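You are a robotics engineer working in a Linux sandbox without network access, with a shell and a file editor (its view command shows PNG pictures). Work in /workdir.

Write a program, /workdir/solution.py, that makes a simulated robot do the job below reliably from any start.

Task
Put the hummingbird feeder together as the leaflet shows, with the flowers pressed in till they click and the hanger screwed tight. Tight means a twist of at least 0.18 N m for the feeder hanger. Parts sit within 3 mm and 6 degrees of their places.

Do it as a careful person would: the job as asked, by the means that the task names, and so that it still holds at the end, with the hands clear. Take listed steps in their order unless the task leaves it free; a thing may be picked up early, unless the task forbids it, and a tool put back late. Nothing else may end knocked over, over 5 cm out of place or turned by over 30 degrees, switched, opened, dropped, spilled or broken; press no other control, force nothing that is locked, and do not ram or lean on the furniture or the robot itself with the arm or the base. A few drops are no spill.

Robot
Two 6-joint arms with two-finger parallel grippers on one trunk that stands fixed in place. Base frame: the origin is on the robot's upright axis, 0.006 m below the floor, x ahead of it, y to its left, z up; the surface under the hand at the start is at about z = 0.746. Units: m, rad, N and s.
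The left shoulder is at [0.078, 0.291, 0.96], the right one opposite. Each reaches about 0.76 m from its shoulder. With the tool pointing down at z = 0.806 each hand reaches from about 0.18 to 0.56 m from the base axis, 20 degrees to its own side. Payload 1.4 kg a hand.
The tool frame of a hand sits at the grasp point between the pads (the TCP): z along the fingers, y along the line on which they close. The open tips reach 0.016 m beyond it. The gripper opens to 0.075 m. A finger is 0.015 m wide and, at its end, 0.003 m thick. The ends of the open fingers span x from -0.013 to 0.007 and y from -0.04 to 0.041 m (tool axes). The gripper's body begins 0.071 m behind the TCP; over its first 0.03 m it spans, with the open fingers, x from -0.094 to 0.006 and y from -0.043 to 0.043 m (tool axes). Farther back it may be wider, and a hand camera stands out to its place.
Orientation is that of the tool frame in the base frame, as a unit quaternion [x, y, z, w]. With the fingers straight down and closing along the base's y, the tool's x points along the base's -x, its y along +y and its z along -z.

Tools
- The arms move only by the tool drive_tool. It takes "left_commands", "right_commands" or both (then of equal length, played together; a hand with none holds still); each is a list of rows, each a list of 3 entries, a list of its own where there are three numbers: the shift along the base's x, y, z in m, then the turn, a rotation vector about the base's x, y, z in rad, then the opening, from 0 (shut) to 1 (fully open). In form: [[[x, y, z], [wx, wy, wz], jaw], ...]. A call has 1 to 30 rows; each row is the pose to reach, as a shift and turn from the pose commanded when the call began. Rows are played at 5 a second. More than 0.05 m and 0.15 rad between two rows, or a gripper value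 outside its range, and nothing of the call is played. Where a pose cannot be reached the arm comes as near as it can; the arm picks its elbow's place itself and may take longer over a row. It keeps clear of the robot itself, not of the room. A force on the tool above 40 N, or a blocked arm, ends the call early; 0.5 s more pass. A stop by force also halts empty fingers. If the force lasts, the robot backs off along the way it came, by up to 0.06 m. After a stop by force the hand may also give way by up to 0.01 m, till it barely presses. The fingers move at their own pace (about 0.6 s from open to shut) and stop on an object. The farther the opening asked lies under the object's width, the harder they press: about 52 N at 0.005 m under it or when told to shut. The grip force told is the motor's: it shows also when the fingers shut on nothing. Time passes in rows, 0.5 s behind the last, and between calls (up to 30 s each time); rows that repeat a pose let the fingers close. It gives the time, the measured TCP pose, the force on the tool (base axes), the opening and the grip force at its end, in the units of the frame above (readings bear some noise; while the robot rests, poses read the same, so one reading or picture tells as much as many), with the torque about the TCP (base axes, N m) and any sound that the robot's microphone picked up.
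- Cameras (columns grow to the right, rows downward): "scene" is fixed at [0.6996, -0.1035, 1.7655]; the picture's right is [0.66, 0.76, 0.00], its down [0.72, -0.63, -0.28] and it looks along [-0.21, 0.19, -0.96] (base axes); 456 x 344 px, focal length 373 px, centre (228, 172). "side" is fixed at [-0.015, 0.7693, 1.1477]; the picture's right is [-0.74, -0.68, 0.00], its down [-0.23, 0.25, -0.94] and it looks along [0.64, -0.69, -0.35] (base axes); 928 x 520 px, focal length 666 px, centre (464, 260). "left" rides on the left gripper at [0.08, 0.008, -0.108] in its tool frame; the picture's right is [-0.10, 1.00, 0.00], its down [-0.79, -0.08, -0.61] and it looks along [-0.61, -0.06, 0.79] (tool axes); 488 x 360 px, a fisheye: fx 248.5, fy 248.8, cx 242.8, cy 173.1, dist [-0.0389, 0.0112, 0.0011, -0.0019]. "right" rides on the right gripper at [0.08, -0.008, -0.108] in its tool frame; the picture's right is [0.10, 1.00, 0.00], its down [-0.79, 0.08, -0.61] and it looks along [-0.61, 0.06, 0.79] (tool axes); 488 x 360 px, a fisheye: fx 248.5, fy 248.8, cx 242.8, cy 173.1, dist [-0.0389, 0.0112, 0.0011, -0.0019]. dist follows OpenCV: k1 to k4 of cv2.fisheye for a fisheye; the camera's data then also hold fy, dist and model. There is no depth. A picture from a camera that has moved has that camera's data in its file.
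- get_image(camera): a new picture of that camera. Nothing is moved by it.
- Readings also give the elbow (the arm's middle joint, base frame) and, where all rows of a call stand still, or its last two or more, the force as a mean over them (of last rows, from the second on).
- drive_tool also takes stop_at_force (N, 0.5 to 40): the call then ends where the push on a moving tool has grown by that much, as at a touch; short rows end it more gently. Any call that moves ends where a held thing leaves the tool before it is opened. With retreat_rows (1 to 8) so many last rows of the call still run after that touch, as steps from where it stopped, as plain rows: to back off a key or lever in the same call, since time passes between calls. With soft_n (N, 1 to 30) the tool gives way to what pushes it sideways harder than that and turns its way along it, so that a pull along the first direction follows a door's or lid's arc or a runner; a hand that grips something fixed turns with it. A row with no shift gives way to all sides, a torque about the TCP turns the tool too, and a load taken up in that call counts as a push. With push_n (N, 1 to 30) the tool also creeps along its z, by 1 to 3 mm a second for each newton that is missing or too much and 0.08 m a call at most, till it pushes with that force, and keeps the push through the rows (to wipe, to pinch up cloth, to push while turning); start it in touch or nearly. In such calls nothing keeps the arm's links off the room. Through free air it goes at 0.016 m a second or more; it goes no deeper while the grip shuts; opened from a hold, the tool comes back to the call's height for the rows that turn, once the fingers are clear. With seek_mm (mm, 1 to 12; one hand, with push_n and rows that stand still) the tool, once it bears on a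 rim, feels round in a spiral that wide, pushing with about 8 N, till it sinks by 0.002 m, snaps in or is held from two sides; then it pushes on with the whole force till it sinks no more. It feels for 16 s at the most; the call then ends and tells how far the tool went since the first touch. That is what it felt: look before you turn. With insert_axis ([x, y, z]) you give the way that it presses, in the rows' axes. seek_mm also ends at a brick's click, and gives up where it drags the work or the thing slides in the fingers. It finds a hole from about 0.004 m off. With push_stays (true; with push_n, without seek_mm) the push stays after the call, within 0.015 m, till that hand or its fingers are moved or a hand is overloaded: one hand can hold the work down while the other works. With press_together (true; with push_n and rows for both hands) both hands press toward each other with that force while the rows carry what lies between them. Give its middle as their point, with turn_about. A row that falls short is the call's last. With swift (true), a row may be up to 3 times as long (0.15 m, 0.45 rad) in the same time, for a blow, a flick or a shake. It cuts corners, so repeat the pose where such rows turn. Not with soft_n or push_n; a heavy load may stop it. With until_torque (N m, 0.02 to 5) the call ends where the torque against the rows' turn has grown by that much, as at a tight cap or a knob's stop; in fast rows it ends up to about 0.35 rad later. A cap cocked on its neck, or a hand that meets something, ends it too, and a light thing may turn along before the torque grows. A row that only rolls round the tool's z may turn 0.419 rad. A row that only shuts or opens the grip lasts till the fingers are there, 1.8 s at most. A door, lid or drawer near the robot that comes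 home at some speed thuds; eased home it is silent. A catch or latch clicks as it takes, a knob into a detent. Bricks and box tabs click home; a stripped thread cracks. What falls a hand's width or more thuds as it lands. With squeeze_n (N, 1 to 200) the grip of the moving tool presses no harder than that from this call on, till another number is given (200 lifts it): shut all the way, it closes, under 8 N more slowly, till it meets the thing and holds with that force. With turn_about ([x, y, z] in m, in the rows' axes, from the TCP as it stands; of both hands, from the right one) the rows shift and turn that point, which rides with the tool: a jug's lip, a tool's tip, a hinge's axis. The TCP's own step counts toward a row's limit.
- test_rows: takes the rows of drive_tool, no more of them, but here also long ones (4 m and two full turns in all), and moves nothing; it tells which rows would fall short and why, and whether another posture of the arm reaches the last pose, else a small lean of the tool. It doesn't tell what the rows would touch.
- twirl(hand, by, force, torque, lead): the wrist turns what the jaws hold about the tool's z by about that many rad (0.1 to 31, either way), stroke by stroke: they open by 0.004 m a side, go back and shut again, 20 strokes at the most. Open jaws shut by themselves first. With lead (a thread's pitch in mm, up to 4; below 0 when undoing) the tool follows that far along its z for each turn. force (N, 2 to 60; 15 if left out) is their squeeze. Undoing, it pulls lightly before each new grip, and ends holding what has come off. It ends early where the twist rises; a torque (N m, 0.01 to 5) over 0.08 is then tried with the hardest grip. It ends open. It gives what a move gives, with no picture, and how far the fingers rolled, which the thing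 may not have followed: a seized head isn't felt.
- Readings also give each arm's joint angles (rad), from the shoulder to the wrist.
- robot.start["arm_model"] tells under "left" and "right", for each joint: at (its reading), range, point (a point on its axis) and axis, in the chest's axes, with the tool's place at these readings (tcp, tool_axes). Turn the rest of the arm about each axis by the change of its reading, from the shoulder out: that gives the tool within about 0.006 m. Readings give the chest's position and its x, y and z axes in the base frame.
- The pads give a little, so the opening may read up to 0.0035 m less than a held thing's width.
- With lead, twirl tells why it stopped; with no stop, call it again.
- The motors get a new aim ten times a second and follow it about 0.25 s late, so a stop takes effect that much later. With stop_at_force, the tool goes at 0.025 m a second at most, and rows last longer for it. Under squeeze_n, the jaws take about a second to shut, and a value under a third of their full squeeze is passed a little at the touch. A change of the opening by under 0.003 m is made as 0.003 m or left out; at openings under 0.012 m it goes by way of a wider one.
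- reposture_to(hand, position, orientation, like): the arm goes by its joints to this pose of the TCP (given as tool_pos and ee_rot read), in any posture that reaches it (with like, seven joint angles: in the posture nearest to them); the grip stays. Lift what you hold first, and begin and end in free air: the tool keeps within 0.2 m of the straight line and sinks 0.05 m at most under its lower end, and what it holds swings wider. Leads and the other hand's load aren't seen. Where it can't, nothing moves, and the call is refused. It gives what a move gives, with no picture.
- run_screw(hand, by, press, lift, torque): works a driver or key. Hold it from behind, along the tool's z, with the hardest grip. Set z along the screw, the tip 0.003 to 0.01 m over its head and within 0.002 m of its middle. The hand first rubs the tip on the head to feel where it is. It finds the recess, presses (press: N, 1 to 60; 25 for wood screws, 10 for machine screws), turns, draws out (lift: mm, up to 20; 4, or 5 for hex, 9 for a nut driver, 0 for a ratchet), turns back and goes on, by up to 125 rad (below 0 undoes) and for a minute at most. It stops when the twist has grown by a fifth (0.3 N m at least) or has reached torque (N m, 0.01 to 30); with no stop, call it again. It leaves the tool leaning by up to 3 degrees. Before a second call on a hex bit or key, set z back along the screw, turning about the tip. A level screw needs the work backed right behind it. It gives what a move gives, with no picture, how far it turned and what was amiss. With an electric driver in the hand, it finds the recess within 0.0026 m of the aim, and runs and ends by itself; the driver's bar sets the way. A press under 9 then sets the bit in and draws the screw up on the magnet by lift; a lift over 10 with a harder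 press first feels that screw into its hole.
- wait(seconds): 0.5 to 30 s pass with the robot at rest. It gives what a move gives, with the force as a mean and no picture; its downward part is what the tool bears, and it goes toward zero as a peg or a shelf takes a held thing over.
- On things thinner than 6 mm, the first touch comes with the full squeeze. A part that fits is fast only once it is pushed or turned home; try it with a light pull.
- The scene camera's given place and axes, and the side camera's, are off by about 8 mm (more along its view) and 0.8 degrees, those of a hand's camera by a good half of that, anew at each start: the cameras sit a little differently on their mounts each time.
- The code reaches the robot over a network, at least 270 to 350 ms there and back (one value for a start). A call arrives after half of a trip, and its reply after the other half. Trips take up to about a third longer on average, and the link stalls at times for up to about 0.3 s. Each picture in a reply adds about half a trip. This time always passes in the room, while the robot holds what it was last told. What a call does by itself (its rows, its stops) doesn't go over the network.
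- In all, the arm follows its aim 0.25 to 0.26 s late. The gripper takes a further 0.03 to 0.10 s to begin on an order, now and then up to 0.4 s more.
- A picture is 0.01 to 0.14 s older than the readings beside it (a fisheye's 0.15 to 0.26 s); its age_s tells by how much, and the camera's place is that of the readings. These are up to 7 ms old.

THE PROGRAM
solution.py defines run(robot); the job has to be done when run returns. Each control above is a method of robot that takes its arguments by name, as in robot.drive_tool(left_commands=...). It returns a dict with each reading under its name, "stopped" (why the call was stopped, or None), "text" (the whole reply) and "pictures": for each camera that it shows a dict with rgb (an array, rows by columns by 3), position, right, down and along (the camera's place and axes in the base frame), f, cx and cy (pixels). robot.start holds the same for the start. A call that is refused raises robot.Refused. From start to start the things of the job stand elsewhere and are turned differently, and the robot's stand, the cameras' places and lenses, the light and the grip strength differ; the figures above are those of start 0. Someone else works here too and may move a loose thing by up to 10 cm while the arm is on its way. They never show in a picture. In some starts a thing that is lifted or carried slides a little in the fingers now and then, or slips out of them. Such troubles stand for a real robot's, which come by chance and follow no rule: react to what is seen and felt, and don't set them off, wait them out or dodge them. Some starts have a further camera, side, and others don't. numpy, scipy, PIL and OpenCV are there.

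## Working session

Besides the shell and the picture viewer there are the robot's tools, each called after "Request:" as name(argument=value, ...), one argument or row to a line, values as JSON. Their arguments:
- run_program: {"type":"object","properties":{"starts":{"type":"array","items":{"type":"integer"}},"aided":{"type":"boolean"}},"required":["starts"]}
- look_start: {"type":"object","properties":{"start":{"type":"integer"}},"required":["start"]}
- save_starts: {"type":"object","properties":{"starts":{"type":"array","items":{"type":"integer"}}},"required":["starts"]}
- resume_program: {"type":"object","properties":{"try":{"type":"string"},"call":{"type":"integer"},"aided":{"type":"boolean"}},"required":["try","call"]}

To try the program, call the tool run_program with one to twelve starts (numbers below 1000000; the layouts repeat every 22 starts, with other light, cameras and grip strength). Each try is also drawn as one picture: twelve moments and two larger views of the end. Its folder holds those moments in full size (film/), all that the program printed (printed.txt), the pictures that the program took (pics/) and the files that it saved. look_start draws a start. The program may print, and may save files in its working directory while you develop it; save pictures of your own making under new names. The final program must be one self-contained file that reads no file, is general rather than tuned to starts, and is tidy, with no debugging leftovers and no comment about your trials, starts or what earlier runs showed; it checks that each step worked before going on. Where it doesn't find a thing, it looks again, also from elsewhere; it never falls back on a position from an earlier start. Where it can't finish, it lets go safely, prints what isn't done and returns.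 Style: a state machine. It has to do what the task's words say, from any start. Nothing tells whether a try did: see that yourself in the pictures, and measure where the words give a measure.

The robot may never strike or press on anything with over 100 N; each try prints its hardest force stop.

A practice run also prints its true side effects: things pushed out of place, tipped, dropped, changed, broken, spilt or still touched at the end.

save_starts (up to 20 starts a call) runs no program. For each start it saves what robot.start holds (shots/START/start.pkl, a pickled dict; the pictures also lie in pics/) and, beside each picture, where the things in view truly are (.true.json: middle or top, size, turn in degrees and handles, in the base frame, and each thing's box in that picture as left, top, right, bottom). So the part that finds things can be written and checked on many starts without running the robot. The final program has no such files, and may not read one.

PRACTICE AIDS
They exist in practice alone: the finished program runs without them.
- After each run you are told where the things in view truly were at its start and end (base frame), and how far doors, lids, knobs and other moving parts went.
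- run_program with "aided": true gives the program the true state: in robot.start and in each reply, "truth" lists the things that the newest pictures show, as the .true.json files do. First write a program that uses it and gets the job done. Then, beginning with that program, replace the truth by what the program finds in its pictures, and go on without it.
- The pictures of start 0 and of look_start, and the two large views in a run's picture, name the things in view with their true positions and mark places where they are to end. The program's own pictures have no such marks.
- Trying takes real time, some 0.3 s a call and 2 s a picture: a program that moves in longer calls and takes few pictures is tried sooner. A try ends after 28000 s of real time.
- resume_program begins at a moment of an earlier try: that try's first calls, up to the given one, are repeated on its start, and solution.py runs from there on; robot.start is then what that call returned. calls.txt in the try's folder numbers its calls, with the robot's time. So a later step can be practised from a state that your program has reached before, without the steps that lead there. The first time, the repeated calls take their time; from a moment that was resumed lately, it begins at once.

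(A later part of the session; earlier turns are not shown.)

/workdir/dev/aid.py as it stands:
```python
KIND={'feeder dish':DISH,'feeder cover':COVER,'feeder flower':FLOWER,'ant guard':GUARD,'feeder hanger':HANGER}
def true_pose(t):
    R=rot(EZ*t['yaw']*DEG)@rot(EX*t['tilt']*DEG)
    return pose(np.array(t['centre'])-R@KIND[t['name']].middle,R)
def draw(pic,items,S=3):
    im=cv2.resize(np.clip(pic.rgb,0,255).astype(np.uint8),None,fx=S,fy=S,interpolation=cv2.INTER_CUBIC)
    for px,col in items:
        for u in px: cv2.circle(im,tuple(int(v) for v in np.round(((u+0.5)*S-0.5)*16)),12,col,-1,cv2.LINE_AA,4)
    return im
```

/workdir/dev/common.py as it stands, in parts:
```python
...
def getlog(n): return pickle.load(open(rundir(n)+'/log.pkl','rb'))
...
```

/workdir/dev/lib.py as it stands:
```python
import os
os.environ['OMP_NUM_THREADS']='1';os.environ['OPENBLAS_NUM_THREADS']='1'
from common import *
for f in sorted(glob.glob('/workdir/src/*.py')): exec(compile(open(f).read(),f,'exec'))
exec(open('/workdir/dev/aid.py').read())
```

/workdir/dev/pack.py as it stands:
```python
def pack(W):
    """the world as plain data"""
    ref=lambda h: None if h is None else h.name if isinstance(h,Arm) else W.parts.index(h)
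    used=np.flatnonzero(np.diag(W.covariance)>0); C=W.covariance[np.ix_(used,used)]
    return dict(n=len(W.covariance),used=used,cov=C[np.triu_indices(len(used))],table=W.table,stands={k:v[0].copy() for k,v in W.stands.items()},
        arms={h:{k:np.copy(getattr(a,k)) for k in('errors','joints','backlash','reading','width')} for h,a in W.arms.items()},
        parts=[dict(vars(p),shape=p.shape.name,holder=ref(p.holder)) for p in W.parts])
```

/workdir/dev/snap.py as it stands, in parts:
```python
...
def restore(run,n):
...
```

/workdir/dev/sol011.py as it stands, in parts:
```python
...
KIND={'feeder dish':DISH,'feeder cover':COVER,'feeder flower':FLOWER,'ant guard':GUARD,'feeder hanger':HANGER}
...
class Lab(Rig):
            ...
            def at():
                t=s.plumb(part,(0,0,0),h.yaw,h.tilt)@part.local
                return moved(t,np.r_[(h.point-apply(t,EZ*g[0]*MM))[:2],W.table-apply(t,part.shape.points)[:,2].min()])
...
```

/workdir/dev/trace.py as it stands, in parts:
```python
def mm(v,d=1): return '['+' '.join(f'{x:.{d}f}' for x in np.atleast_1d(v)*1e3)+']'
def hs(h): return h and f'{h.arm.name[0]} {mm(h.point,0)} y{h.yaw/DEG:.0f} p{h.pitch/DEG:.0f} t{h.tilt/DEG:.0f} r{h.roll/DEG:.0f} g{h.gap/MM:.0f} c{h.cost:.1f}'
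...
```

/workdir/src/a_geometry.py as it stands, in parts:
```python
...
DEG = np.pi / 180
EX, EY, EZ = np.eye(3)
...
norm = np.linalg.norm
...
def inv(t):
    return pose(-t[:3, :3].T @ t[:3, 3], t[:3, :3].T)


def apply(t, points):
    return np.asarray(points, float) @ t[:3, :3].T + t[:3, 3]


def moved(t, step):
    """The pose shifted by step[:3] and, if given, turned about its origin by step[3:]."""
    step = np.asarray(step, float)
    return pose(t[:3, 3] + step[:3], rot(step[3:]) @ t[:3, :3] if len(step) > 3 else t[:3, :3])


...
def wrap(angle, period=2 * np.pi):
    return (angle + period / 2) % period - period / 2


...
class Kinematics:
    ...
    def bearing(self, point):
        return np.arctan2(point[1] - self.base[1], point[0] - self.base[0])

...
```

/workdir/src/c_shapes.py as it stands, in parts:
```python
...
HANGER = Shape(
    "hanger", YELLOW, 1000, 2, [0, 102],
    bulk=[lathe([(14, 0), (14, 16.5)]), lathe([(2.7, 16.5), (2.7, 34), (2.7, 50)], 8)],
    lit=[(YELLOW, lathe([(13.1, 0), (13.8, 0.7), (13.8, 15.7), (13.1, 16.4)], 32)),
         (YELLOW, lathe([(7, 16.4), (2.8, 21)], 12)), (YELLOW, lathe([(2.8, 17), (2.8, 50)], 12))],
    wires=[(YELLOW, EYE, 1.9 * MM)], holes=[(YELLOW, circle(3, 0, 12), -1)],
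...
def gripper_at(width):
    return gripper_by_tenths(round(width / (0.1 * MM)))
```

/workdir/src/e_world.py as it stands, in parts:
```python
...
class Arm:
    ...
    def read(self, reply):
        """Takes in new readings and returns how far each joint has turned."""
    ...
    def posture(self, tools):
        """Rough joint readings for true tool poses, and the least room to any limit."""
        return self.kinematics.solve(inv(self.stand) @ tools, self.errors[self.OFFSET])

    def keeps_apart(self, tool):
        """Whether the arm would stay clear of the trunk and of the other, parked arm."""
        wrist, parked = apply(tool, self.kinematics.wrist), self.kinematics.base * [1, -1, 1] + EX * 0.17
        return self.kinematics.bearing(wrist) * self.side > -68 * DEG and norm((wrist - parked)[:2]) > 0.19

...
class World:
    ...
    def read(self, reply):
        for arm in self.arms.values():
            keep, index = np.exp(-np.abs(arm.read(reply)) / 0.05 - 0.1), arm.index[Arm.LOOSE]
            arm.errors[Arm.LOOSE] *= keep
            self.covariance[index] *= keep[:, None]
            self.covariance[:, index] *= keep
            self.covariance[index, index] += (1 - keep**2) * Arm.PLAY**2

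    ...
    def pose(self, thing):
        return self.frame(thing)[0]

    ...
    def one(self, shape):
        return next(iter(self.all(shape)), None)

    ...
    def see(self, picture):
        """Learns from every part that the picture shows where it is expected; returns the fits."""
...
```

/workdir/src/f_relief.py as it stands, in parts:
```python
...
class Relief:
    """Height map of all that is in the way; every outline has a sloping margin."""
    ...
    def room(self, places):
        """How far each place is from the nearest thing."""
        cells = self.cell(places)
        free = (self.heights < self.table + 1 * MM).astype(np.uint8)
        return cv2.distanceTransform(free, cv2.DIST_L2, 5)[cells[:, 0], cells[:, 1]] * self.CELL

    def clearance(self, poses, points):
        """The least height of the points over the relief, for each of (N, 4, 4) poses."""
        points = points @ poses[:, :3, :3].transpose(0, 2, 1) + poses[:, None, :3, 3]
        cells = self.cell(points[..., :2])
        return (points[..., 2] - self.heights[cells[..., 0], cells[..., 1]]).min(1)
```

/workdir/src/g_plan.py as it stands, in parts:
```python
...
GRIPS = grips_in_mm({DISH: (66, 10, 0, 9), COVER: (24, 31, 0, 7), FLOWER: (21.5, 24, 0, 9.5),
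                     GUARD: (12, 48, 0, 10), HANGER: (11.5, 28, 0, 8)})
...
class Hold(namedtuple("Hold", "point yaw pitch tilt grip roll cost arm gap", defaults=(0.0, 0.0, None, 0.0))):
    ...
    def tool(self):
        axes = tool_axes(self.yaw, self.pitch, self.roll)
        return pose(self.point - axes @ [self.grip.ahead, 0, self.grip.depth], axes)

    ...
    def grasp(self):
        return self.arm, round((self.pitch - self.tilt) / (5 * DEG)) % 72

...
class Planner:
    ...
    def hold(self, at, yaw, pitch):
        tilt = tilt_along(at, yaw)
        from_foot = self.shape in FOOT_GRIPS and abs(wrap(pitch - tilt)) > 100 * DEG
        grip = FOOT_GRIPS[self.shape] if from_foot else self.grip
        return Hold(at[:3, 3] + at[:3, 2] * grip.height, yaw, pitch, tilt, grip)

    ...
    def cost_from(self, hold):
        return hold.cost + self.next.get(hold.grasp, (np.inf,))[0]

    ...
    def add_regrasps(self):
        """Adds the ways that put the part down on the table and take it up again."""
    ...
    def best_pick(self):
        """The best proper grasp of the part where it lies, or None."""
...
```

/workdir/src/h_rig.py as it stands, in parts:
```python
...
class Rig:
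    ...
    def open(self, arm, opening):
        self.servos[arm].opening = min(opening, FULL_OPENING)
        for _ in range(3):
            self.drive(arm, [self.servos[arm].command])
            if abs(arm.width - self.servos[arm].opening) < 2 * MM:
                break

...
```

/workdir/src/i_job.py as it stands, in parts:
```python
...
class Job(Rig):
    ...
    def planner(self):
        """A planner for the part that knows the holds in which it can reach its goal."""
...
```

View /workdir/dev/a.png

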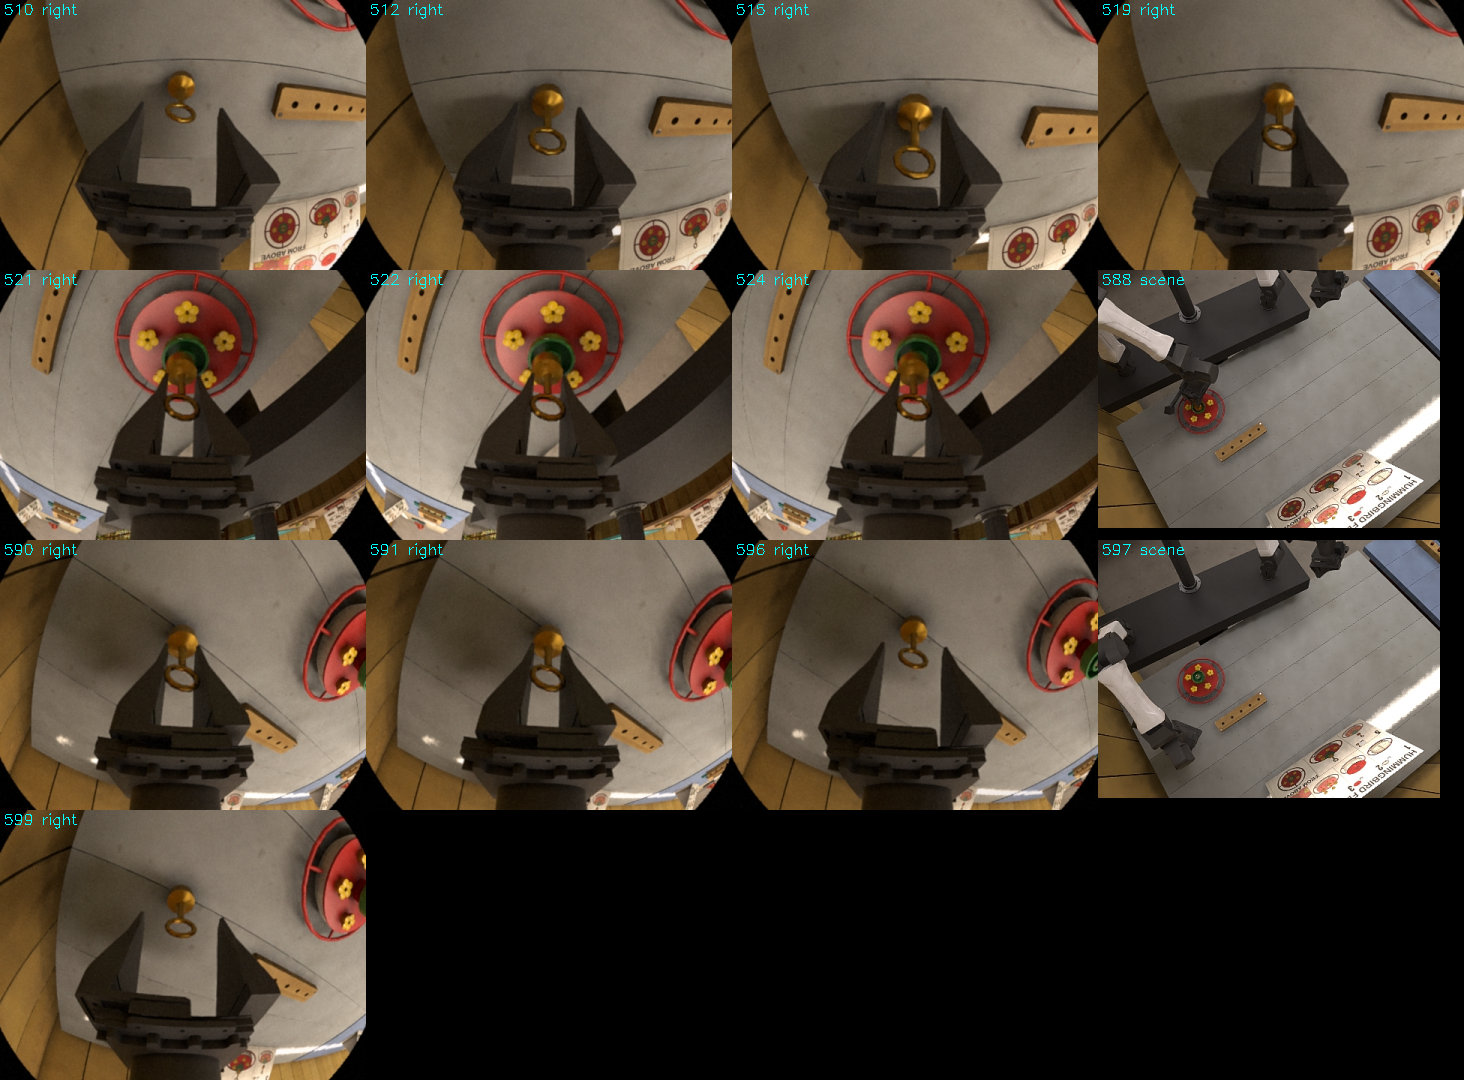

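```bash
cd /workdir/dev && cat > slides.py <<'E'
from lib import *
import sys
for d in sorted(sum((glob.glob(f'../runs/{p}_*') for p in sys.argv[1:]),[])):
    run=os.path.basename(d); L=getlog(run); last={}; lifts=0
    for n,(name,k,r) in enumerate(L):
        if name!='drive_tool' or isinstance(r,str): continue
        h='left' if 'left_commands' in k else 'right'
        if r['stopped']: print(run,n,'STOP',r['stopped'][:60],last.get(h,[''])[0]); last.pop(h,None); continue
        if r[h+'_grasp_force']<30 or r[h+'_grip_width']<.003: last.pop(h,None); continue
        T=pose(r[h+'_tool_pos'],Rotation.from_quat(r[h+'_ee_rot']).as_matrix()); ts=[t for t in r.get('truth',[]) if t['name'] in KIND]
        if h in last: ts=[t for t in ts if t['name']==last[h][0]]
        else: ts=[t for t in ts if abs(GRIPS[KIND[t['name']]].width-r[h+'_grip_width']-.0015)<.002]
        if not ts: continue
        t=min(ts,key=lambda t:norm(t['centre']-T[:3,3])); p=apply(inv(T),t['centre'])
        if norm(p)>.07: continue
        if h in last:
            dp=p-last[h][1]
            if norm(dp)>(.012 if norm(T[:3,3]-last[h][2])>.06 else .0045) and abs(r[h+'_wrist_force'][2])<6: print(run,n,t['name'],'slide',(T[:3,:3]@dp*1e3).round(0),'tool',(dp*1e3).round(0),'tilt',last[h][3],t['tilt'],'moved',round(norm(T[:3,3]-last[h][2])*1e3))
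        else: lifts+=1
        last[h]=t['name'],p,T[:3,3],t['tilt']
E
python3 slides.py 012 013 018 019 022
```

```text
012_start1 77 STOP stopped in row 7 (right hand): the held thing left the tool; 
012_start1 267 STOP stopped in row 7 (right hand): the held thing left the tool; 
012_start1 512 STOP stopped in row 7 (right hand): the held thing left the tool; 
012_start1 601 feeder hanger slide [ 5. -1.  1.] tool [-5.  3. -1.] tilt 0 0 moved 2
012_start1 695 feeder hanger slide [ 6. -0.  0.] tool [-0. -6. -0.] tilt 0 0 moved 3
012_start1 759 feeder hanger slide [ -3.  -3. -11.] tool [ 1. -5. 11.] tilt 0 0 moved 13
012_start1 782 feeder hanger slide [-3. -3. -9.] tool [2. 3. 9.] tilt 0 0 moved 10
012_start11 937 feeder dish slide [10. 13.  6.] tool [-7. 16. -3.] tilt 2 0 moved 468
012_start14 80 STOP stopped in row 7 (left hand): the held thing left the tool;  
012_start8 238 STOP stopped in row 18 (right hand): the held thing left the tool 
012_start8 454 STOP stopped in row 8 (right hand): the held thing left the tool; 
012_start8 493 STOP stopped in row 1 (right hand): the held thing left the tool; 
012_start8 581 STOP stopped in row 1 (right hand): the held thing left the tool; 
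013_start0 60 feeder cover slide [ 5. 16. -6.] tool [12. 13.  2.] tilt 1 1 moved 579
013_start0 253 feeder flower slide [  6. -10.  -3.] tool [  6. -11.   0.] tilt 1 1 moved 245
013_start0 311 feeder flower slide [ 10. -12.  -5.] tool [  4. -16.   1.] tilt 180 100 moved 299
013_start0 320 STOP stopped in row 5 (right hand): the arm was blocked; the comm 
013_start0 336 feeder flower slide [  4.   7. -14.] tool [14.  5.  6.] tilt 72 0 moved 231
013_start0 477 STOP stopped in row 25 (right hand): the arm was blocked; the com 
013_start0 509 STOP stopped in row 26 (right hand): the arm was blocked (forearm 
013_start0 536 STOP stopped in row 24 (right hand): the arm was blocked (hand on 
013_start0 578 STOP stopped in row 26 (right hand): the arm was blocked; the com 
013_start0 620 STOP stopped in row 26 (right hand): the arm was blocked; the com 
013_start0 647 STOP stopped in row 24 (right hand): the arm was blocked; the com 
013_start0 685 feeder hanger slide [-15. -11.  -1.] tool [ 0. 19. -1.] tilt 1 1 moved 229
013_start0 697 feeder hanger slide [ 7. -0. -2.] tool [-4.  5.  2.] tilt 0 0 moved 2
013_start0 736 feeder hanger slide [-4. -2. -5.] tool [ 1. -5.  5.] tilt 0 0 moved 7
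013_start0 750 feeder hanger slide [-3. -3. -5.] tool [-1. -4.  5.] tilt 0 0 moved 7
013_start0 764 feeder hanger slide [-4. -1. -5.] tool [ 1. -4.  5.] tilt 0 0 moved 7
013_start0 775 feeder hanger slide [-2.  1. -4.] tool [0. 2. 4.] tilt 0 0 moved 5
013_start12 3 STOP stopped in row 13 (right hand): the arm was blocked; the com 
013_start12 4 STOP stopped in row 3 (right hand): the arm was blocked; the comm 
013_start12 5 STOP stopped in row 2 (right hand): the arm was blocked; the comm 
013_start12 6 STOP stopped in row 3 (right hand): the arm was blocked (forearm  
013_start12 7 STOP stopped in row 2 (right hand): the arm was blocked; the comm 
013_start12 8 STOP stopped in row 3 (right hand): the arm was blocked (forearm  
013_start12 9 STOP stopped in row 3 (right hand): the arm was blocked; the comm 
013_start12 10 STOP stopped in row 3 (right hand): the arm was blocked; the comm 
013_start12 11 STOP stopped in row 2 (right hand): the arm was blocked; the comm 
013_start12 12 STOP stopped in row 3 (right hand): the arm was blocked; the comm 
013_start12 13 STOP stopped in row 2 (right hand): the arm was blocked; the comm 
013_start12 14 STOP stopped in row 2 (right hand): the arm was blocked; the comm 
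013_start12 15 STOP stopped in row 2 (right hand): the arm was blocked; the comm 
013_start12 16 STOP stopped in row 2 (right hand): the arm was blocked; the comm 
013_start12 17 STOP stopped in row 2 (right hand): the arm was blocked; the comm 
013_start12 18 STOP stopped in row 2 (right hand): the arm was blocked (forearm  
013_start12 19 STOP stopped in row 2 (right hand): the arm was blocked; the comm 
013_start12 20 STOP stopped in row 3 (right hand): the arm was blocked; the comm 
013_start12 21 STOP stopped in row 3 (right hand): the arm was blocked; the comm 
013_start12 22 STOP stopped in row 3 (right hand): the arm was blocked; the comm 
013_start12 23 STOP stopped in row 3 (right hand): the arm was blocked; the comm 
013_start12 24 STOP stopped in row 3 (right hand): the arm was blocked; the comm 
013_start12 25 STOP stopped in row 4 (right hand): the arm was blocked (forearm  
013_start12 26 STOP stopped in row 3 (right hand): the arm was blocked (forearm  
013_start12 27 STOP stopped in row 4 (right hand): the arm was blocked (forearm  
013_start12 29 STOP stopped in row 3 (right hand): the arm was blocked; the comm 
013_start17 28 STOP stopped in row 20 (right hand): the arm was blocked; the com 
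013_start17 29 STOP stopped in row 3 (right hand): the arm was blocked (forearm  
013_start17 32 STOP stopped in row 14 (right hand): the arm was blocked (hand on 
013_start17 33 STOP stopped in row 4 (right hand): the arm was blocked (forearm  
013_start17 34 STOP stopped in row 4 (right hand): the arm was blocked; the comm 
013_start17 35 STOP stopped in row 4 (right hand): the arm was blocked; the comm 
013_start17 36 STOP stopped in row 4 (right hand): the arm was blocked; the comm 
013_start17 37 STOP stopped in row 2 (right hand): the arm was blocked; the comm 
013_start17 38 STOP stopped in row 3 (right hand): the arm was blocked; the comm 
013_start17 39 STOP stopped in row 4 (right hand): the arm was blocked; the comm 
013_start17 40 STOP stopped in row 3 (right hand): the arm was blocked; the comm 
013_start17 41 STOP stopped in row 3 (right hand): the arm was blocked (hand on  
013_start17 42 STOP stopped in row 3 (right hand): the arm was blocked (forearm  
013_start17 432 STOP stopped in row 20 (right hand): the arm was blocked (forearm 
013_start2 96 STOP stopped in row 4 (right hand): the held thing left the tool; feeder flower
013_start2 114 feeder flower slide [  5. -11.  -2.] tool [  1. -12.   0.] tilt 0 1 moved 327
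013_start2 189 STOP stopped in row 3 (right hand): the force on the tool passed  feeder flower
013_start2 229 feeder flower slide [-3.  3.  2.] tool [ 1.  4. -2.] tilt 32 2 moved 54
018_start0 60 feeder cover slide [ 5. 15. -6.] tool [15.  8.  0.] tilt 1 0 moved 581
018_start0 236 feeder flower slide [  4. -13.  -1.] tool [  8.  -4. -10.] tilt 179 98 moved 191
018_start0 255 feeder flower slide [ 2.  6. -3.] tool [2. 6. 4.] tilt 72 0 moved 18
018_start0 277 feeder flower slide [18. -1.  4.] tool [-18.   4.   3.] tilt 1 0 moved 315
018_start0 357 feeder hanger slide [17.  7. -9.] tool [-19.  -2.  -5.] tilt 101 16 moved 499
018_start0 375 feeder hanger slide [  6. -10.  -3.] tool [12.  1.  3.] tilt 0 1 moved 219
018_start0 387 feeder hanger slide [ 7. -1. -1.] tool [-4.  5.  1.] tilt 0 0 moved 2
018_start0 411 feeder hanger slide [ 9. -0.  1.] tool [-9. -1. -0.] tilt 0 0 moved 3
018_start0 427 feeder hanger slide [-4. -2. -4.] tool [ 0. -5.  4.] tilt 0 0 moved 7
018_start0 441 feeder hanger slide [-4. -4. -5.] tool [-1. -6.  4.] tilt 0 0 moved 7
018_start0 455 feeder hanger slide [-5. -2. -5.] tool [ 1. -5.  4.] tilt 0 0 moved 7
018_start12 296 feeder flower slide [ -7. -10.  -1.] tool [ 8.  1. -9.] tilt 73 7 moved 156
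018_start12 509 feeder hanger slide [-1. -3. -5.] tool [-1. -2.  5.] tilt 0 0 moved 6
018_start12 523 feeder hanger slide [-2. -2. -5.] tool [-0. -3.  6.] tilt 0 0 moved 6
018_start12 537 feeder hanger slide [-2. -1. -5.] tool [ 0. -2.  5.] tilt 0 0 moved 5
018_start17 406 feeder hanger slide [-1. -3. -5.] tool [-2. -3.  5.] tilt 0 0 moved 6
018_start17 420 feeder hanger slide [-1. -3. -5.] tool [-2. -2.  5.] tilt 0 0 moved 6
018_start17 434 feeder hanger slide [-1. -3. -5.] tool [-2. -3.  5.] tilt 0 0 moved 7
018_start2 122 feeder flower slide [  7. -12.  -4.] tool [  4. -13.   1.] tilt 0 1 moved 408
018_start2 156 feeder flower slide [  1. -13.  -3.] tool [  9. -10.   0.] tilt 0 1 moved 232
018_start2 196 feeder flower slide [  7. -13.  -8.] tool [ 10. -13.  -3.] tilt 1 1 moved 497
018_start2 286 feeder flower slide [ 3. 11. 11.] tool [-11.  11.   3.] tilt 1 1 moved 397
018_start2 339 ant guard slide [  9. -14.  -2.] tool [  3. -17.   0.] tilt 1 0 moved 471
018_start2 372 feeder hanger slide [11.  1. 10.] tool [ -2.  -7. -13.] tilt 101 15 moved 252
018_start2 447 feeder hanger slide [-4. -3. -6.] tool [-0. -5.  6.] tilt 0 0 moved 8
018_start2 461 feeder hanger slide [-3. -2. -6.] tool [ 0. -4.  6.] tilt 0 0 moved 8
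018_start2 476 feeder hanger slide [-3. -3. -5.] tool [-0. -4.  5.] tilt 0 1 moved 8
018_start2 487 feeder hanger slide [-1.  0. -5.] tool [-0.  1.  5.] tilt 0 0 moved 5
019_start13 248 feeder flower slide [-9.  8. -6.] tool [ 3. 10.  8.] tilt 72 1 moved 408
019_start13 347 feeder hanger slide [-11.  -3.   4.] tool [ 8.  9. -3.] tilt 0 1 moved 218
019_start13 364 feeder hanger slide [ 0. -4.  2.] tool [-4. -2. -2.] tilt 0 0 moved 7
019_start13 365 feeder hanger slide [ 2. -4.  3.] tool [-3.  3. -3.] tilt 0 1 moved 4
019_start15 266 feeder flower slide [  1.   9. -13.] tool [13.  7.  4.] tilt 179 95 moved 306
019_start15 470 feeder hanger slide [-4. -1. -4.] tool [-2. -3.  4.] tilt 0 0 moved 7
019_start15 484 feeder hanger slide [-4.  0. -5.] tool [-2. -4.  5.] tilt 0 0 moved 6
019_start15 498 feeder hanger slide [-4. -0. -6.] tool [-2. -4.  5.] tilt 0 0 moved 6
019_start16 161 feeder flower slide [ -8.  -3. -15.] tool [-0.  1. 17.] tilt 72 1 moved 168
019_start16 466 feeder hanger slide [-4.  1. -5.] tool [-2. -3.  5.] tilt 0 0 moved 7
019_start16 480 feeder hanger slide [-3.  0. -5.] tool [-2. -2.  5.] tilt 0 0 moved 6
019_start16 494 feeder hanger slide [-4. -0. -5.] tool [-3. -2.  5.] tilt 0 0 moved 6
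019_start19 228 feeder flower slide [ -6.  -2. -20.] tool [18.  7.  7.] tilt 179 98 moved 49
019_start19 247 feeder flower slide [ -8.  -9. -10.] tool [14.  6. -2.] tilt 71 2 moved 293
019_start19 314 ant guard slide [  0. -19.  -5.] tool [18. -9. -2.] tilt 0 1 moved 353
019_start19 343 feeder hanger slide [-10. -15.  -2.] tool [16.  2. -8.] tilt 102 101 moved 308
019_start19 364 feeder hanger slide [16.  4. -4.] tool [-2. 11. 13.] tilt 105 17 moved 204
019_start19 385 feeder hanger slide [  6. -25.  -8.] tool [18. 20.  7.] tilt 0 1 moved 415
019_start19 440 feeder hanger slide [-5. -3. -6.] tool [ 3. -5.  6.] tilt 0 0 moved 11
019_start19 458 feeder hanger slide [-5. -3. -6.] tool [ 3. -5.  5.] tilt 0 0 moved 8
019_start19 472 feeder hanger slide [-4. -3. -6.] tool [ 2. -5.  6.] tilt 0 0 moved 9
019_start19 484 feeder hanger slide [-2.  2. -5.] tool [-1.  3.  5.] tilt 0 1 moved 11
019_start4 405 feeder hanger slide [-3.  1. -4.] tool [-1. -3.  4.] tilt 0 0 moved 5
019_start4 419 feeder hanger slide [-4.  1. -4.] tool [-2. -4.  4.] tilt 0 0 moved 5
019_start4 434 feeder hanger slide [-3.  1. -3.] tool [-1. -3.  3.] tilt 0 0 moved 5
019_start5 150 feeder flower slide [ 7. -8.  9.] tool [-10.  -8.  -6.] tilt 2 2 moved 451
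019_start5 205 feeder flower slide [  7. -11.   6.] tool [-11.  -8.  -3.] tilt 0 2 moved 399
019_start5 305 STOP stopped in row 5 (right hand): the held thing left the tool; feeder hanger
019_start5 398 feeder hanger slide [-2. -2. -5.] tool [-2. -3.  4.] tilt 0 0 moved 5
019_start5 412 feeder hanger slide [-3. -3. -4.] tool [-3. -3.  4.] tilt 0 0 moved 6
019_start5 427 feeder hanger slide [-3. -1. -4.] tool [-2. -3.  4.] tilt 0 0 moved 6
019_start9 278 feeder flower slide [  1. -13.   5.] tool [  4.  -1. -13.] tilt 180 97 moved 363
019_start9 461 feeder hanger slide [-3. -2. -4.] tool [-1. -4.  4.] tilt 0 0 moved 6
019_start9 475 feeder hanger slide [-3. -1. -3.] tool [-0. -4.  3.] tilt 0 0 moved 6
019_start9 489 feeder hanger slide [-3. -1. -4.] tool [-0. -3.  4.] tilt 0 0 moved 5
022_start10 59 STOP stopped in row 7 (left hand): the held thing left the tool;  feeder cover
022_start10 75 feeder cover slide [ 5. 12. -1.] tool [ 4. 13. -1.] tilt 1 0 moved 244
022_start10 245 feeder flower slide [9. 8. 3.] tool [-1. 12. -4.] tilt 2 2 moved 372
022_start10 266 feeder flower slide [18. -0.  5.] tool [-18.  -5.   2.] tilt 0 1 moved 253
022_start10 303 feeder flower slide [ 17. -26.   4.] tool [-11. -28.   5.] tilt 179 96 moved 569
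022_start10 323 feeder flower slide [ 24.  24. -20.] tool [22. 32.  9.] tilt 73 1 moved 626
022_start10 344 feeder flower slide [12. -4.  2.] tool [-13.  -1.   1.] tilt 0 1 moved 183
022_start10 378 ant guard slide [ -4.   7. -12.] tool [-0.  7. 13.] tilt 0 2 moved 354
022_start10 406 feeder hanger slide [23. -0.  5.] tool [-16.   6. -16.] tilt 101 15 moved 410
022_start10 424 feeder hanger slide [ 0. 13. -4.] tool [-11.   7.   3.] tilt 0 1 moved 239
022_start10 438 feeder hanger slide [-5. 10.  1.] tool [ 5.  9. -2.] tilt 0 0 moved 3
022_start10 439 feeder hanger slide [-6. 13. -1.] tool [14.  0. -0.] tilt 0 0 moved 1
022_start10 440 feeder hanger slide [-8. 13. -3.] tool [  6. -14.   2.] tilt 0 0 moved 3
022_start10 449 feeder hanger slide [-5. 11.  1.] tool [ 6. 10. -2.] tilt 0 0 moved 4
022_start10 481 feeder hanger slide [-5.  0. -6.] tool [-3. -5.  6.] tilt 0 0 moved 8
022_start10 495 feeder hanger slide [-5. -1. -6.] tool [-3. -4.  6.] tilt 0 0 moved 8
022_start10 509 feeder hanger slide [-6. -1. -6.] tool [-4. -5.  5.] tilt 0 0 moved 8
022_start14 298 feeder hanger slide [-9. -8. -6.] tool [ 9. -8. -3.] tilt 102 101 moved 330
022_start14 316 feeder hanger slide [14. -1.  6.] tool [ -8.  -1. -13.] tilt 101 16 moved 160
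022_start14 349 feeder hanger slide [-4.  9. -1.] tool [10. -1.  0.] tilt 0 0 moved 4
022_start14 391 feeder hanger slide [-4.  1. -4.] tool [-2. -4.  4.] tilt 0 0 moved 6
022_start14 405 feeder hanger slide [-5.  1. -4.] tool [-2. -4.  4.] tilt 0 0 moved 7
022_start14 419 feeder hanger slide [-5.  0. -4.] tool [-3. -4.  4.] tilt 0 0 moved 7
022_start18 56 feeder cover slide [ -2. -17. -10.] tool [ -8. -12.  13.] tilt 1 1 moved 486
022_start18 84 feeder flower slide [  2. -12.  -0.] tool [  4. -12.  -1.] tilt 0 1 moved 189
022_start18 196 feeder flower slide [  6. -20.   2.] tool [-12. -18.   1.] tilt 2 1 moved 320
022_start18 237 feeder flower slide [  6.  13. -10.] tool [ 4. 13. 10.] tilt 180 99 moved 280
022_start18 255 feeder flower slide [ 21. -23. -28.] tool [ 27. -30.  10.] tilt 73 1 moved 647
022_start18 313 ant guard slide [ 12. -11.   4.] tool [ -3. -16.  -3.] tilt 1 1 moved 373
022_start18 361 feeder hanger slide [-18.  11.  -3.] tool [ 12. -13. -12.] tilt 102 101 moved 15
022_start18 402 feeder hanger slide [18. -1. 10.] tool [-10.  -2. -18.] tilt 102 15 moved 112
022_start18 420 feeder hanger slide [  8. -18.  -6.] tool [19.  6.  5.] tilt 1 1 moved 237
022_start18 430 feeder hanger slide [17. -1.  2.] tool [ -5. -17.  -1.] tilt 0 0 moved 3
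022_start18 432 feeder hanger slide [14. -3. -1.] tool [-11.   9.   2.] tilt 0 0 moved 2
022_start18 454 feeder hanger slide [16. -1.  1.] tool [-15.  -4.  -0.] tilt 0 0 moved 3
022_start18 470 feeder hanger slide [-6. -1. -5.] tool [ 3. -6.  5.] tilt 0 0 moved 9
022_start18 484 feeder hanger slide [-5. -3. -5.] tool [ 1. -6.  5.] tilt 0 0 moved 8
022_start18 498 feeder hanger slide [-5. -3. -6.] tool [ 1. -6.  5.] tilt 0 0 moved 9
022_start20 236 STOP stopped in row 2 (left hand): the held thing left the tool;  
022_start20 294 feeder flower slide [  3.  -9. -11.] tool [12. -7.  4.] tilt 73 1 moved 154
022_start20 496 feeder hanger slide [-3. -0. -4.] tool [-1. -3.  4.] tilt 0 0 moved 6
022_start20 510 feeder hanger slide [-3. -0. -4.] tool [-1. -3.  4.] tilt 0 0 moved 6
022_start20 524 feeder hanger slide [-2. -0. -5.] tool [-1. -2.  5.] tilt 0 0 moved 6
022_start21 228 STOP stopped in row 7 (left hand): the held thing left the tool;  feeder flower
022_start21 330 STOP stopped in row 7 (right hand): the held thing left the tool; feeder hanger
022_start21 346 feeder hanger slide [15.  1.  7.] tool [ -8.   5. -14.] tilt 101 16 moved 166
022_start21 378 feeder hanger slide [ 7. -1.  1.] tool [-1. -8. -1.] tilt 1 0 moved 3
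022_start21 380 feeder hanger slide [ 6. -2.  1.] tool [-6.  3. -0.] tilt 0 0 moved 2
022_start21 405 feeder hanger slide [ 7. -1.  3.] tool [-6. -3. -2.] tilt 0 0 moved 3
022_start21 421 feeder hanger slide [-4. -3. -4.] tool [ 0. -5.  4.] tilt 0 0 moved 7
022_start21 435 feeder hanger slide [-3. -3. -4.] tool [-1. -4.  4.] tilt 0 0 moved 6
022_start21 449 feeder hanger slide [-4. -2. -4.] tool [ 1. -4.  4.] tilt 0 0 moved 6
022_start3 64 feeder cover slide [ 9. 13. -1.] tool [ 7. 14. -2.] tilt 1 0 moved 505
022_start3 241 feeder flower slide [ -1. -12.   3.] tool [ 7.  6. -8.] tilt 0 1 moved 311
022_start3 305 feeder hanger slide [17.  5.  8.] tool [ -9.  -4. -17.] tilt 101 17 moved 351
022_start3 323 feeder hanger slide [  9. -10.  -2.] tool [14. -0.  1.] tilt 0 1 moved 250
022_start3 360 feeder hanger slide [ 8.  2. -2.] tool [-8.  1.  2.] tilt 0 0 moved 6
022_start3 376 feeder hanger slide [-4. -3. -6.] tool [-0. -5.  6.] tilt 0 0 moved 8
022_start3 390 feeder hanger slide [-4. -2. -5.] tool [ 1. -5.  5.] tilt 0 0 moved 8
022_start3 404 feeder hanger slide [-4. -3. -6.] tool [ 0. -5.  6.] tilt 0 0 moved 8
022_start3 415 feeder hanger slide [-1.  1. -4.] tool [-0.  1.  4.] tilt 0 0 moved 5
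022_start6 38 feeder dish slide [-6. -9. -8.] tool [ -2. -10.   9.] tilt 1 0 moved 357
022_start6 58 feeder cover slide [ -9. -12.  -7.] tool [ -1. -15.   9.] tilt 1 0 moved 659
022_start6 225 STOP stopped in row 19 (right hand): the held thing left the tool feeder flower
022_start6 265 STOP stopped in row 23 (right hand): the held thing left the tool feeder flower
022_start6 302 feeder flower slide [14.  3. 10.] tool [ -8.   4. -14.] tilt 73 2 moved 189
022_start6 320 feeder flower slide [  2. -12.  -1.] tool [ -5. -11.   2.] tilt 0 1 moved 170
022_start6 355 STOP stopped in row 16 (left hand): the held thing left the tool; feeder flower
022_start6 414 feeder flower slide [ -2.   0. -15.] tool [-7. -2. 13.] tilt 73 1 moved 168
022_start6 434 feeder flower slide [21. -2.  5.] tool [-19.  10.  -1.] tilt 4 3 moved 225
022_start6 500 feeder hanger slide [  0.   7. -18.] tool [15.  6. 11.] tilt 101 17 moved 332
022_start6 518 feeder hanger slide [ -0.  -1. -24.] tool [ 1. -1. 24.] tilt 0 1 moved 28
022_start6 623 feeder hanger slide [7. 3. 2.] tool [-6. -5. -1.] tilt 0 0 moved 2
022_start6 624 feeder hanger slide [ 6.  3. -1.] tool [-6.  2.  1.] tilt 0 0 moved 3
022_start6 625 feeder hanger slide [ 5.  3. -2.] tool [-1.  6.  2.] tilt 0 1 moved 3
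022_start6 666 feeder hanger slide [-4. -3. -5.] tool [-1. -5.  5.] tilt 0 0 moved 7
022_start6 680 feeder hanger slide [-3. -3. -5.] tool [-1. -4.  5.] tilt 0 0 moved 7
022_start6 694 feeder hanger slide [-3. -3. -5.] tool [-1. -4.  5.] tilt 0 0 moved 7
022_start6 725 feeder hanger slide [-4. -0. -4.] tool [-1.  4.  4.] tilt 0 0 moved 5
022_start7 333 feeder hanger slide [-1.  4.  1.] tool [ 1.  4. -1.] tilt 0 0 moved 3
022_start7 376 feeder hanger slide [-4. -0. -6.] tool [-2. -4.  6.] tilt 0 0 moved 8
022_start7 390 feeder hanger slide [-5.  0. -6.] tool [-2. -4.  6.] tilt 0 0 moved 8
022_start7 404 feeder hanger slide [-4. -0. -6.] tool [-2. -3.  6.] tilt 0 0 moved 7
```

```bash
cd /workdir/dev && cat > t15.py <<'E'
from snap import *
exec(open('trace.py').read().split('def tr')[0])
for run,a,b in (('022_start18',327,337),('022_start14',284,295)):
    J,P=restore(run,a); W=J.world; W.see(P); J.part=W.one(HANGER); Pl=J.planner(); h=Pl.best_pick(); print(hs(h),h.grasp[1],Pl.cost_from(h),hs(Pl.next[h.grasp][1]))
    J,P=restore(run,b); W=J.world; W.see(P); J.part=W.one(HANGER); Pl=J.planner(); Pl.add_regrasps(); l=J.part.local
    print('slid',wrap(np.arctan2(-l[0,2],-l[2,2])-h.pitch+h.tilt)/DEG,sorted((k[1],round(v[0],1)) for k,v in Pl.next.items() if k[0].name==h.arm.name))
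E
python3 t15.py | sed 's/np.float64//g'; for r in ../runs/01[89]* ../runs/022*; do awk '/== /{s=$3} s=="INSERT" && /(look|scout).* [CFAH][0-9]+!/{print FILENAME,$0}' $r/o.txt | cut -c9-110 | head -3; done
```

```text
r [393 -340 747] y24 p50 t101 r0 g20 c2.6 62 9.718702710492233 r [330 -310 750] y0 p-35 t15 r0 g20 c1.1
slid -0.32557547356419986 []
018_start12/o.txt 52 scout left l78 C73! d82 f88 h85 | miss  [394 577 861] t0 e[-1 4 3] T1
019_start16/o.txt 409 scout left l92 d86 c96 r84 a78 H46! f94 f96 f92 f83 | miss  [327 22 873] t0 e[1 
019_start16/o.txt 410 look l92 d86 c96 r87 a78 H47! f94 f96 f94 f85 | [327 22 873] t0 e[1 -3 -2] T1
019_start20/o.txt 176 look d69 c80 r95 F42! f93 a91 | [387 222 788] t0 e[-1 2 -3] T0
019_start20/o.txt 179 look d66 c81 r87 F42! f92 a97 | [386 222 788] t0 e[-1 2 -3] T0
022_start10/o.txt 379 scout right l76 d78 r83 c95 A14! f87 f85 f90 f88 f56 h71 | miss  [318 132 845] t
022_start18/o.txt 57 scout left l81 C38! d86 a73 f73 | miss  [309 -98 851] t0 e[-1 3 7] T1
022_start6/o.txt 521 scout right d86 r64! c94 a68 H19! f92 f85 f90 f85 | miss  [301 -134 878] t1 e[5 -
022_start6/o.txt 522 look d86 r59! c93 a70 H20! f92 f89 f86 f86 | [301 -134 878] t1 e[5 -1 25] T2
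022_start6/o.txt 524 look d86 r64 c94 a71 H21! f93 f90 f87 f88 | [300 -133 875] t1 e[4 -1 23] T2Traceback (most recent call last):
  File "/workdir/dev/t15.py", line 4, in <module>
    J,P=restore(run,a); W=J.world; W.see(P); J.part=W.one(HANGER); Pl=J.planner(); h=Pl.best_pick(); print(hs(h),h.grasp[1],Pl.cost_from(h),hs(Pl.next[h.grasp][1]))
        ~~~~~~~^^^^^^^
  File "/workdir/dev/snap.py", line 16, in restore
    S,L=snaps(run); s=S[n]; J=Job(type('R',(),dict(start=L[0][2]))); W=J.world; k=len(s['used'])
                      ~^^^
KeyError: 284
```

```bash
cd /workdir/dev && cat > t15.py <<'E'
from snap import *
exec(open('trace.py').read().split('def tr')[0])
for run,b in (('022_start18',337),('022_start18',358),('022_start14',295)):
    J,P=restore(run,b); W=J.world; W.see(P); J.part=W.one(HANGER); Pl=J.planner(); at=pose(apply(W.pose(J.dish),EZ*.07)); print(mm(at[:3,3]),len(Pl.next),Relief(W,.0015,J.dish).room(at[None,:2,3]))
    for arm in J.arms:
        o=[]
        for y in (90,45,0,-45,-90):
            h=Pl.hold(at,arm.kinematics.bearing(at[:3,3])+y*DEG,0.); pts=gripper_at(.037).points; c=np.array([Pl.tight.clearance(h.tool[None],p[None])[0] for p in pts])
            o.append(f"{y}: room {arm.posture(h.tool)[1]:.2f}/{arm.posture(moved(h.tool,EZ*.05))[1]:.2f} {arm.keeps_apart(h.tool)} c{c.min()*1e3:.1f} {mm(pts[c.argmin()],0)}")
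        print(arm.name,*o,sep=' | ')
E
python3 t15.py
```

```text
[305.0 -103.8 802.0] 0 [0.13]
left | 90: room 0.33/0.15 True c1.5 [7 18 16] | 45: room 0.15/-0.18 True c1.5 [7 18 16] | 0: room -0.06/-0.31 False c1.5 [7 18 16] | -45: room 0.16/-0.08 False c1.5 [7 18 16] | -90: room 0.34/0.17 False c1.5 [7 18 16]
right | 90: room 0.67/0.67 True c1.5 [7 18 16] | 45: room 0.87/0.68 True c1.5 [7 18 16] | 0: room 0.85/0.67 True c1.5 [7 18 16] | -45: room 0.87/0.69 True c1.5 [7 18 16] | -90: room 0.60/0.60 True c1.5 [7 18 16]
[305.0 -103.5 802.1] 0 [0.13]
left | 90: room 0.33/0.16 True c1.5 [7 18 16] | 45: room 0.15/-0.13 True c1.5 [7 18 16] | 0: room -0.05/-0.30 False c1.5 [7 18 16] | -45: room 0.17/-0.08 False c1.5 [7 18 16] | -90: room 0.34/0.17 False c1.5 [7 18 16]
right | 90: room 0.67/0.67 True c1.5 [7 18 16] | 45: room 0.87/0.68 True c1.5 [7 18 16] | 0: room 0.85/0.67 True c1.5 [7 18 16] | -45: room 0.87/0.68 True c1.5 [7 18 16] | -90: room 0.60/0.60 True c1.5 [7 18 16]
[297.7 109.4 804.4] 0 [0.124]
left | 90: room 0.65/0.65 True c1.5 [7 18 16] | 45: room 0.83/0.64 True c1.5 [7 18 16] | 0: room 0.81/0.63 True c1.5 [7 18 16] | -45: room 0.83/0.64 True c1.5 [7 18 16] | -90: room 0.62/0.62 True c1.5 [7 18 16]
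right | 90: room 0.42/0.25 False c1.5 [7 18 16] | 45: room 0.27/0.06 False c1.5 [7 18 16] | 0: room 0.17/-0.24 False c1.5 [7 18 16] | -45: room 0.27/0.06 True c1.5 [7 18 16] | -90: room 0.42/0.25 True c1.5 [7 18 16]
```

```bash
cd /workdir; wc -l src/*; cat dev/mk.sh
```

```text
   176 src/a_geometry.py
   106 src/b_picture.py
   263 src/c_shapes.py
   114 src/d_fit.py
   446 src/e_world.py
    52 src/f_relief.py
   215 src/f_scout.py
   211 src/g_plan.py
   252 src/h_rig.py
   555 src/i_job.py
  2390 total
#!/bin/sh
cd /workdir
if [ -z "$1" ]; then cat src/*.py > solution.py; else cat src/*.py dev/aid.py dev/pack.py dev/rec.py $(for f in "$@"; do echo dev/$f; done) > solution.py; fi
python3 -m py_compile solution.py && rm -rf __pycache__
```

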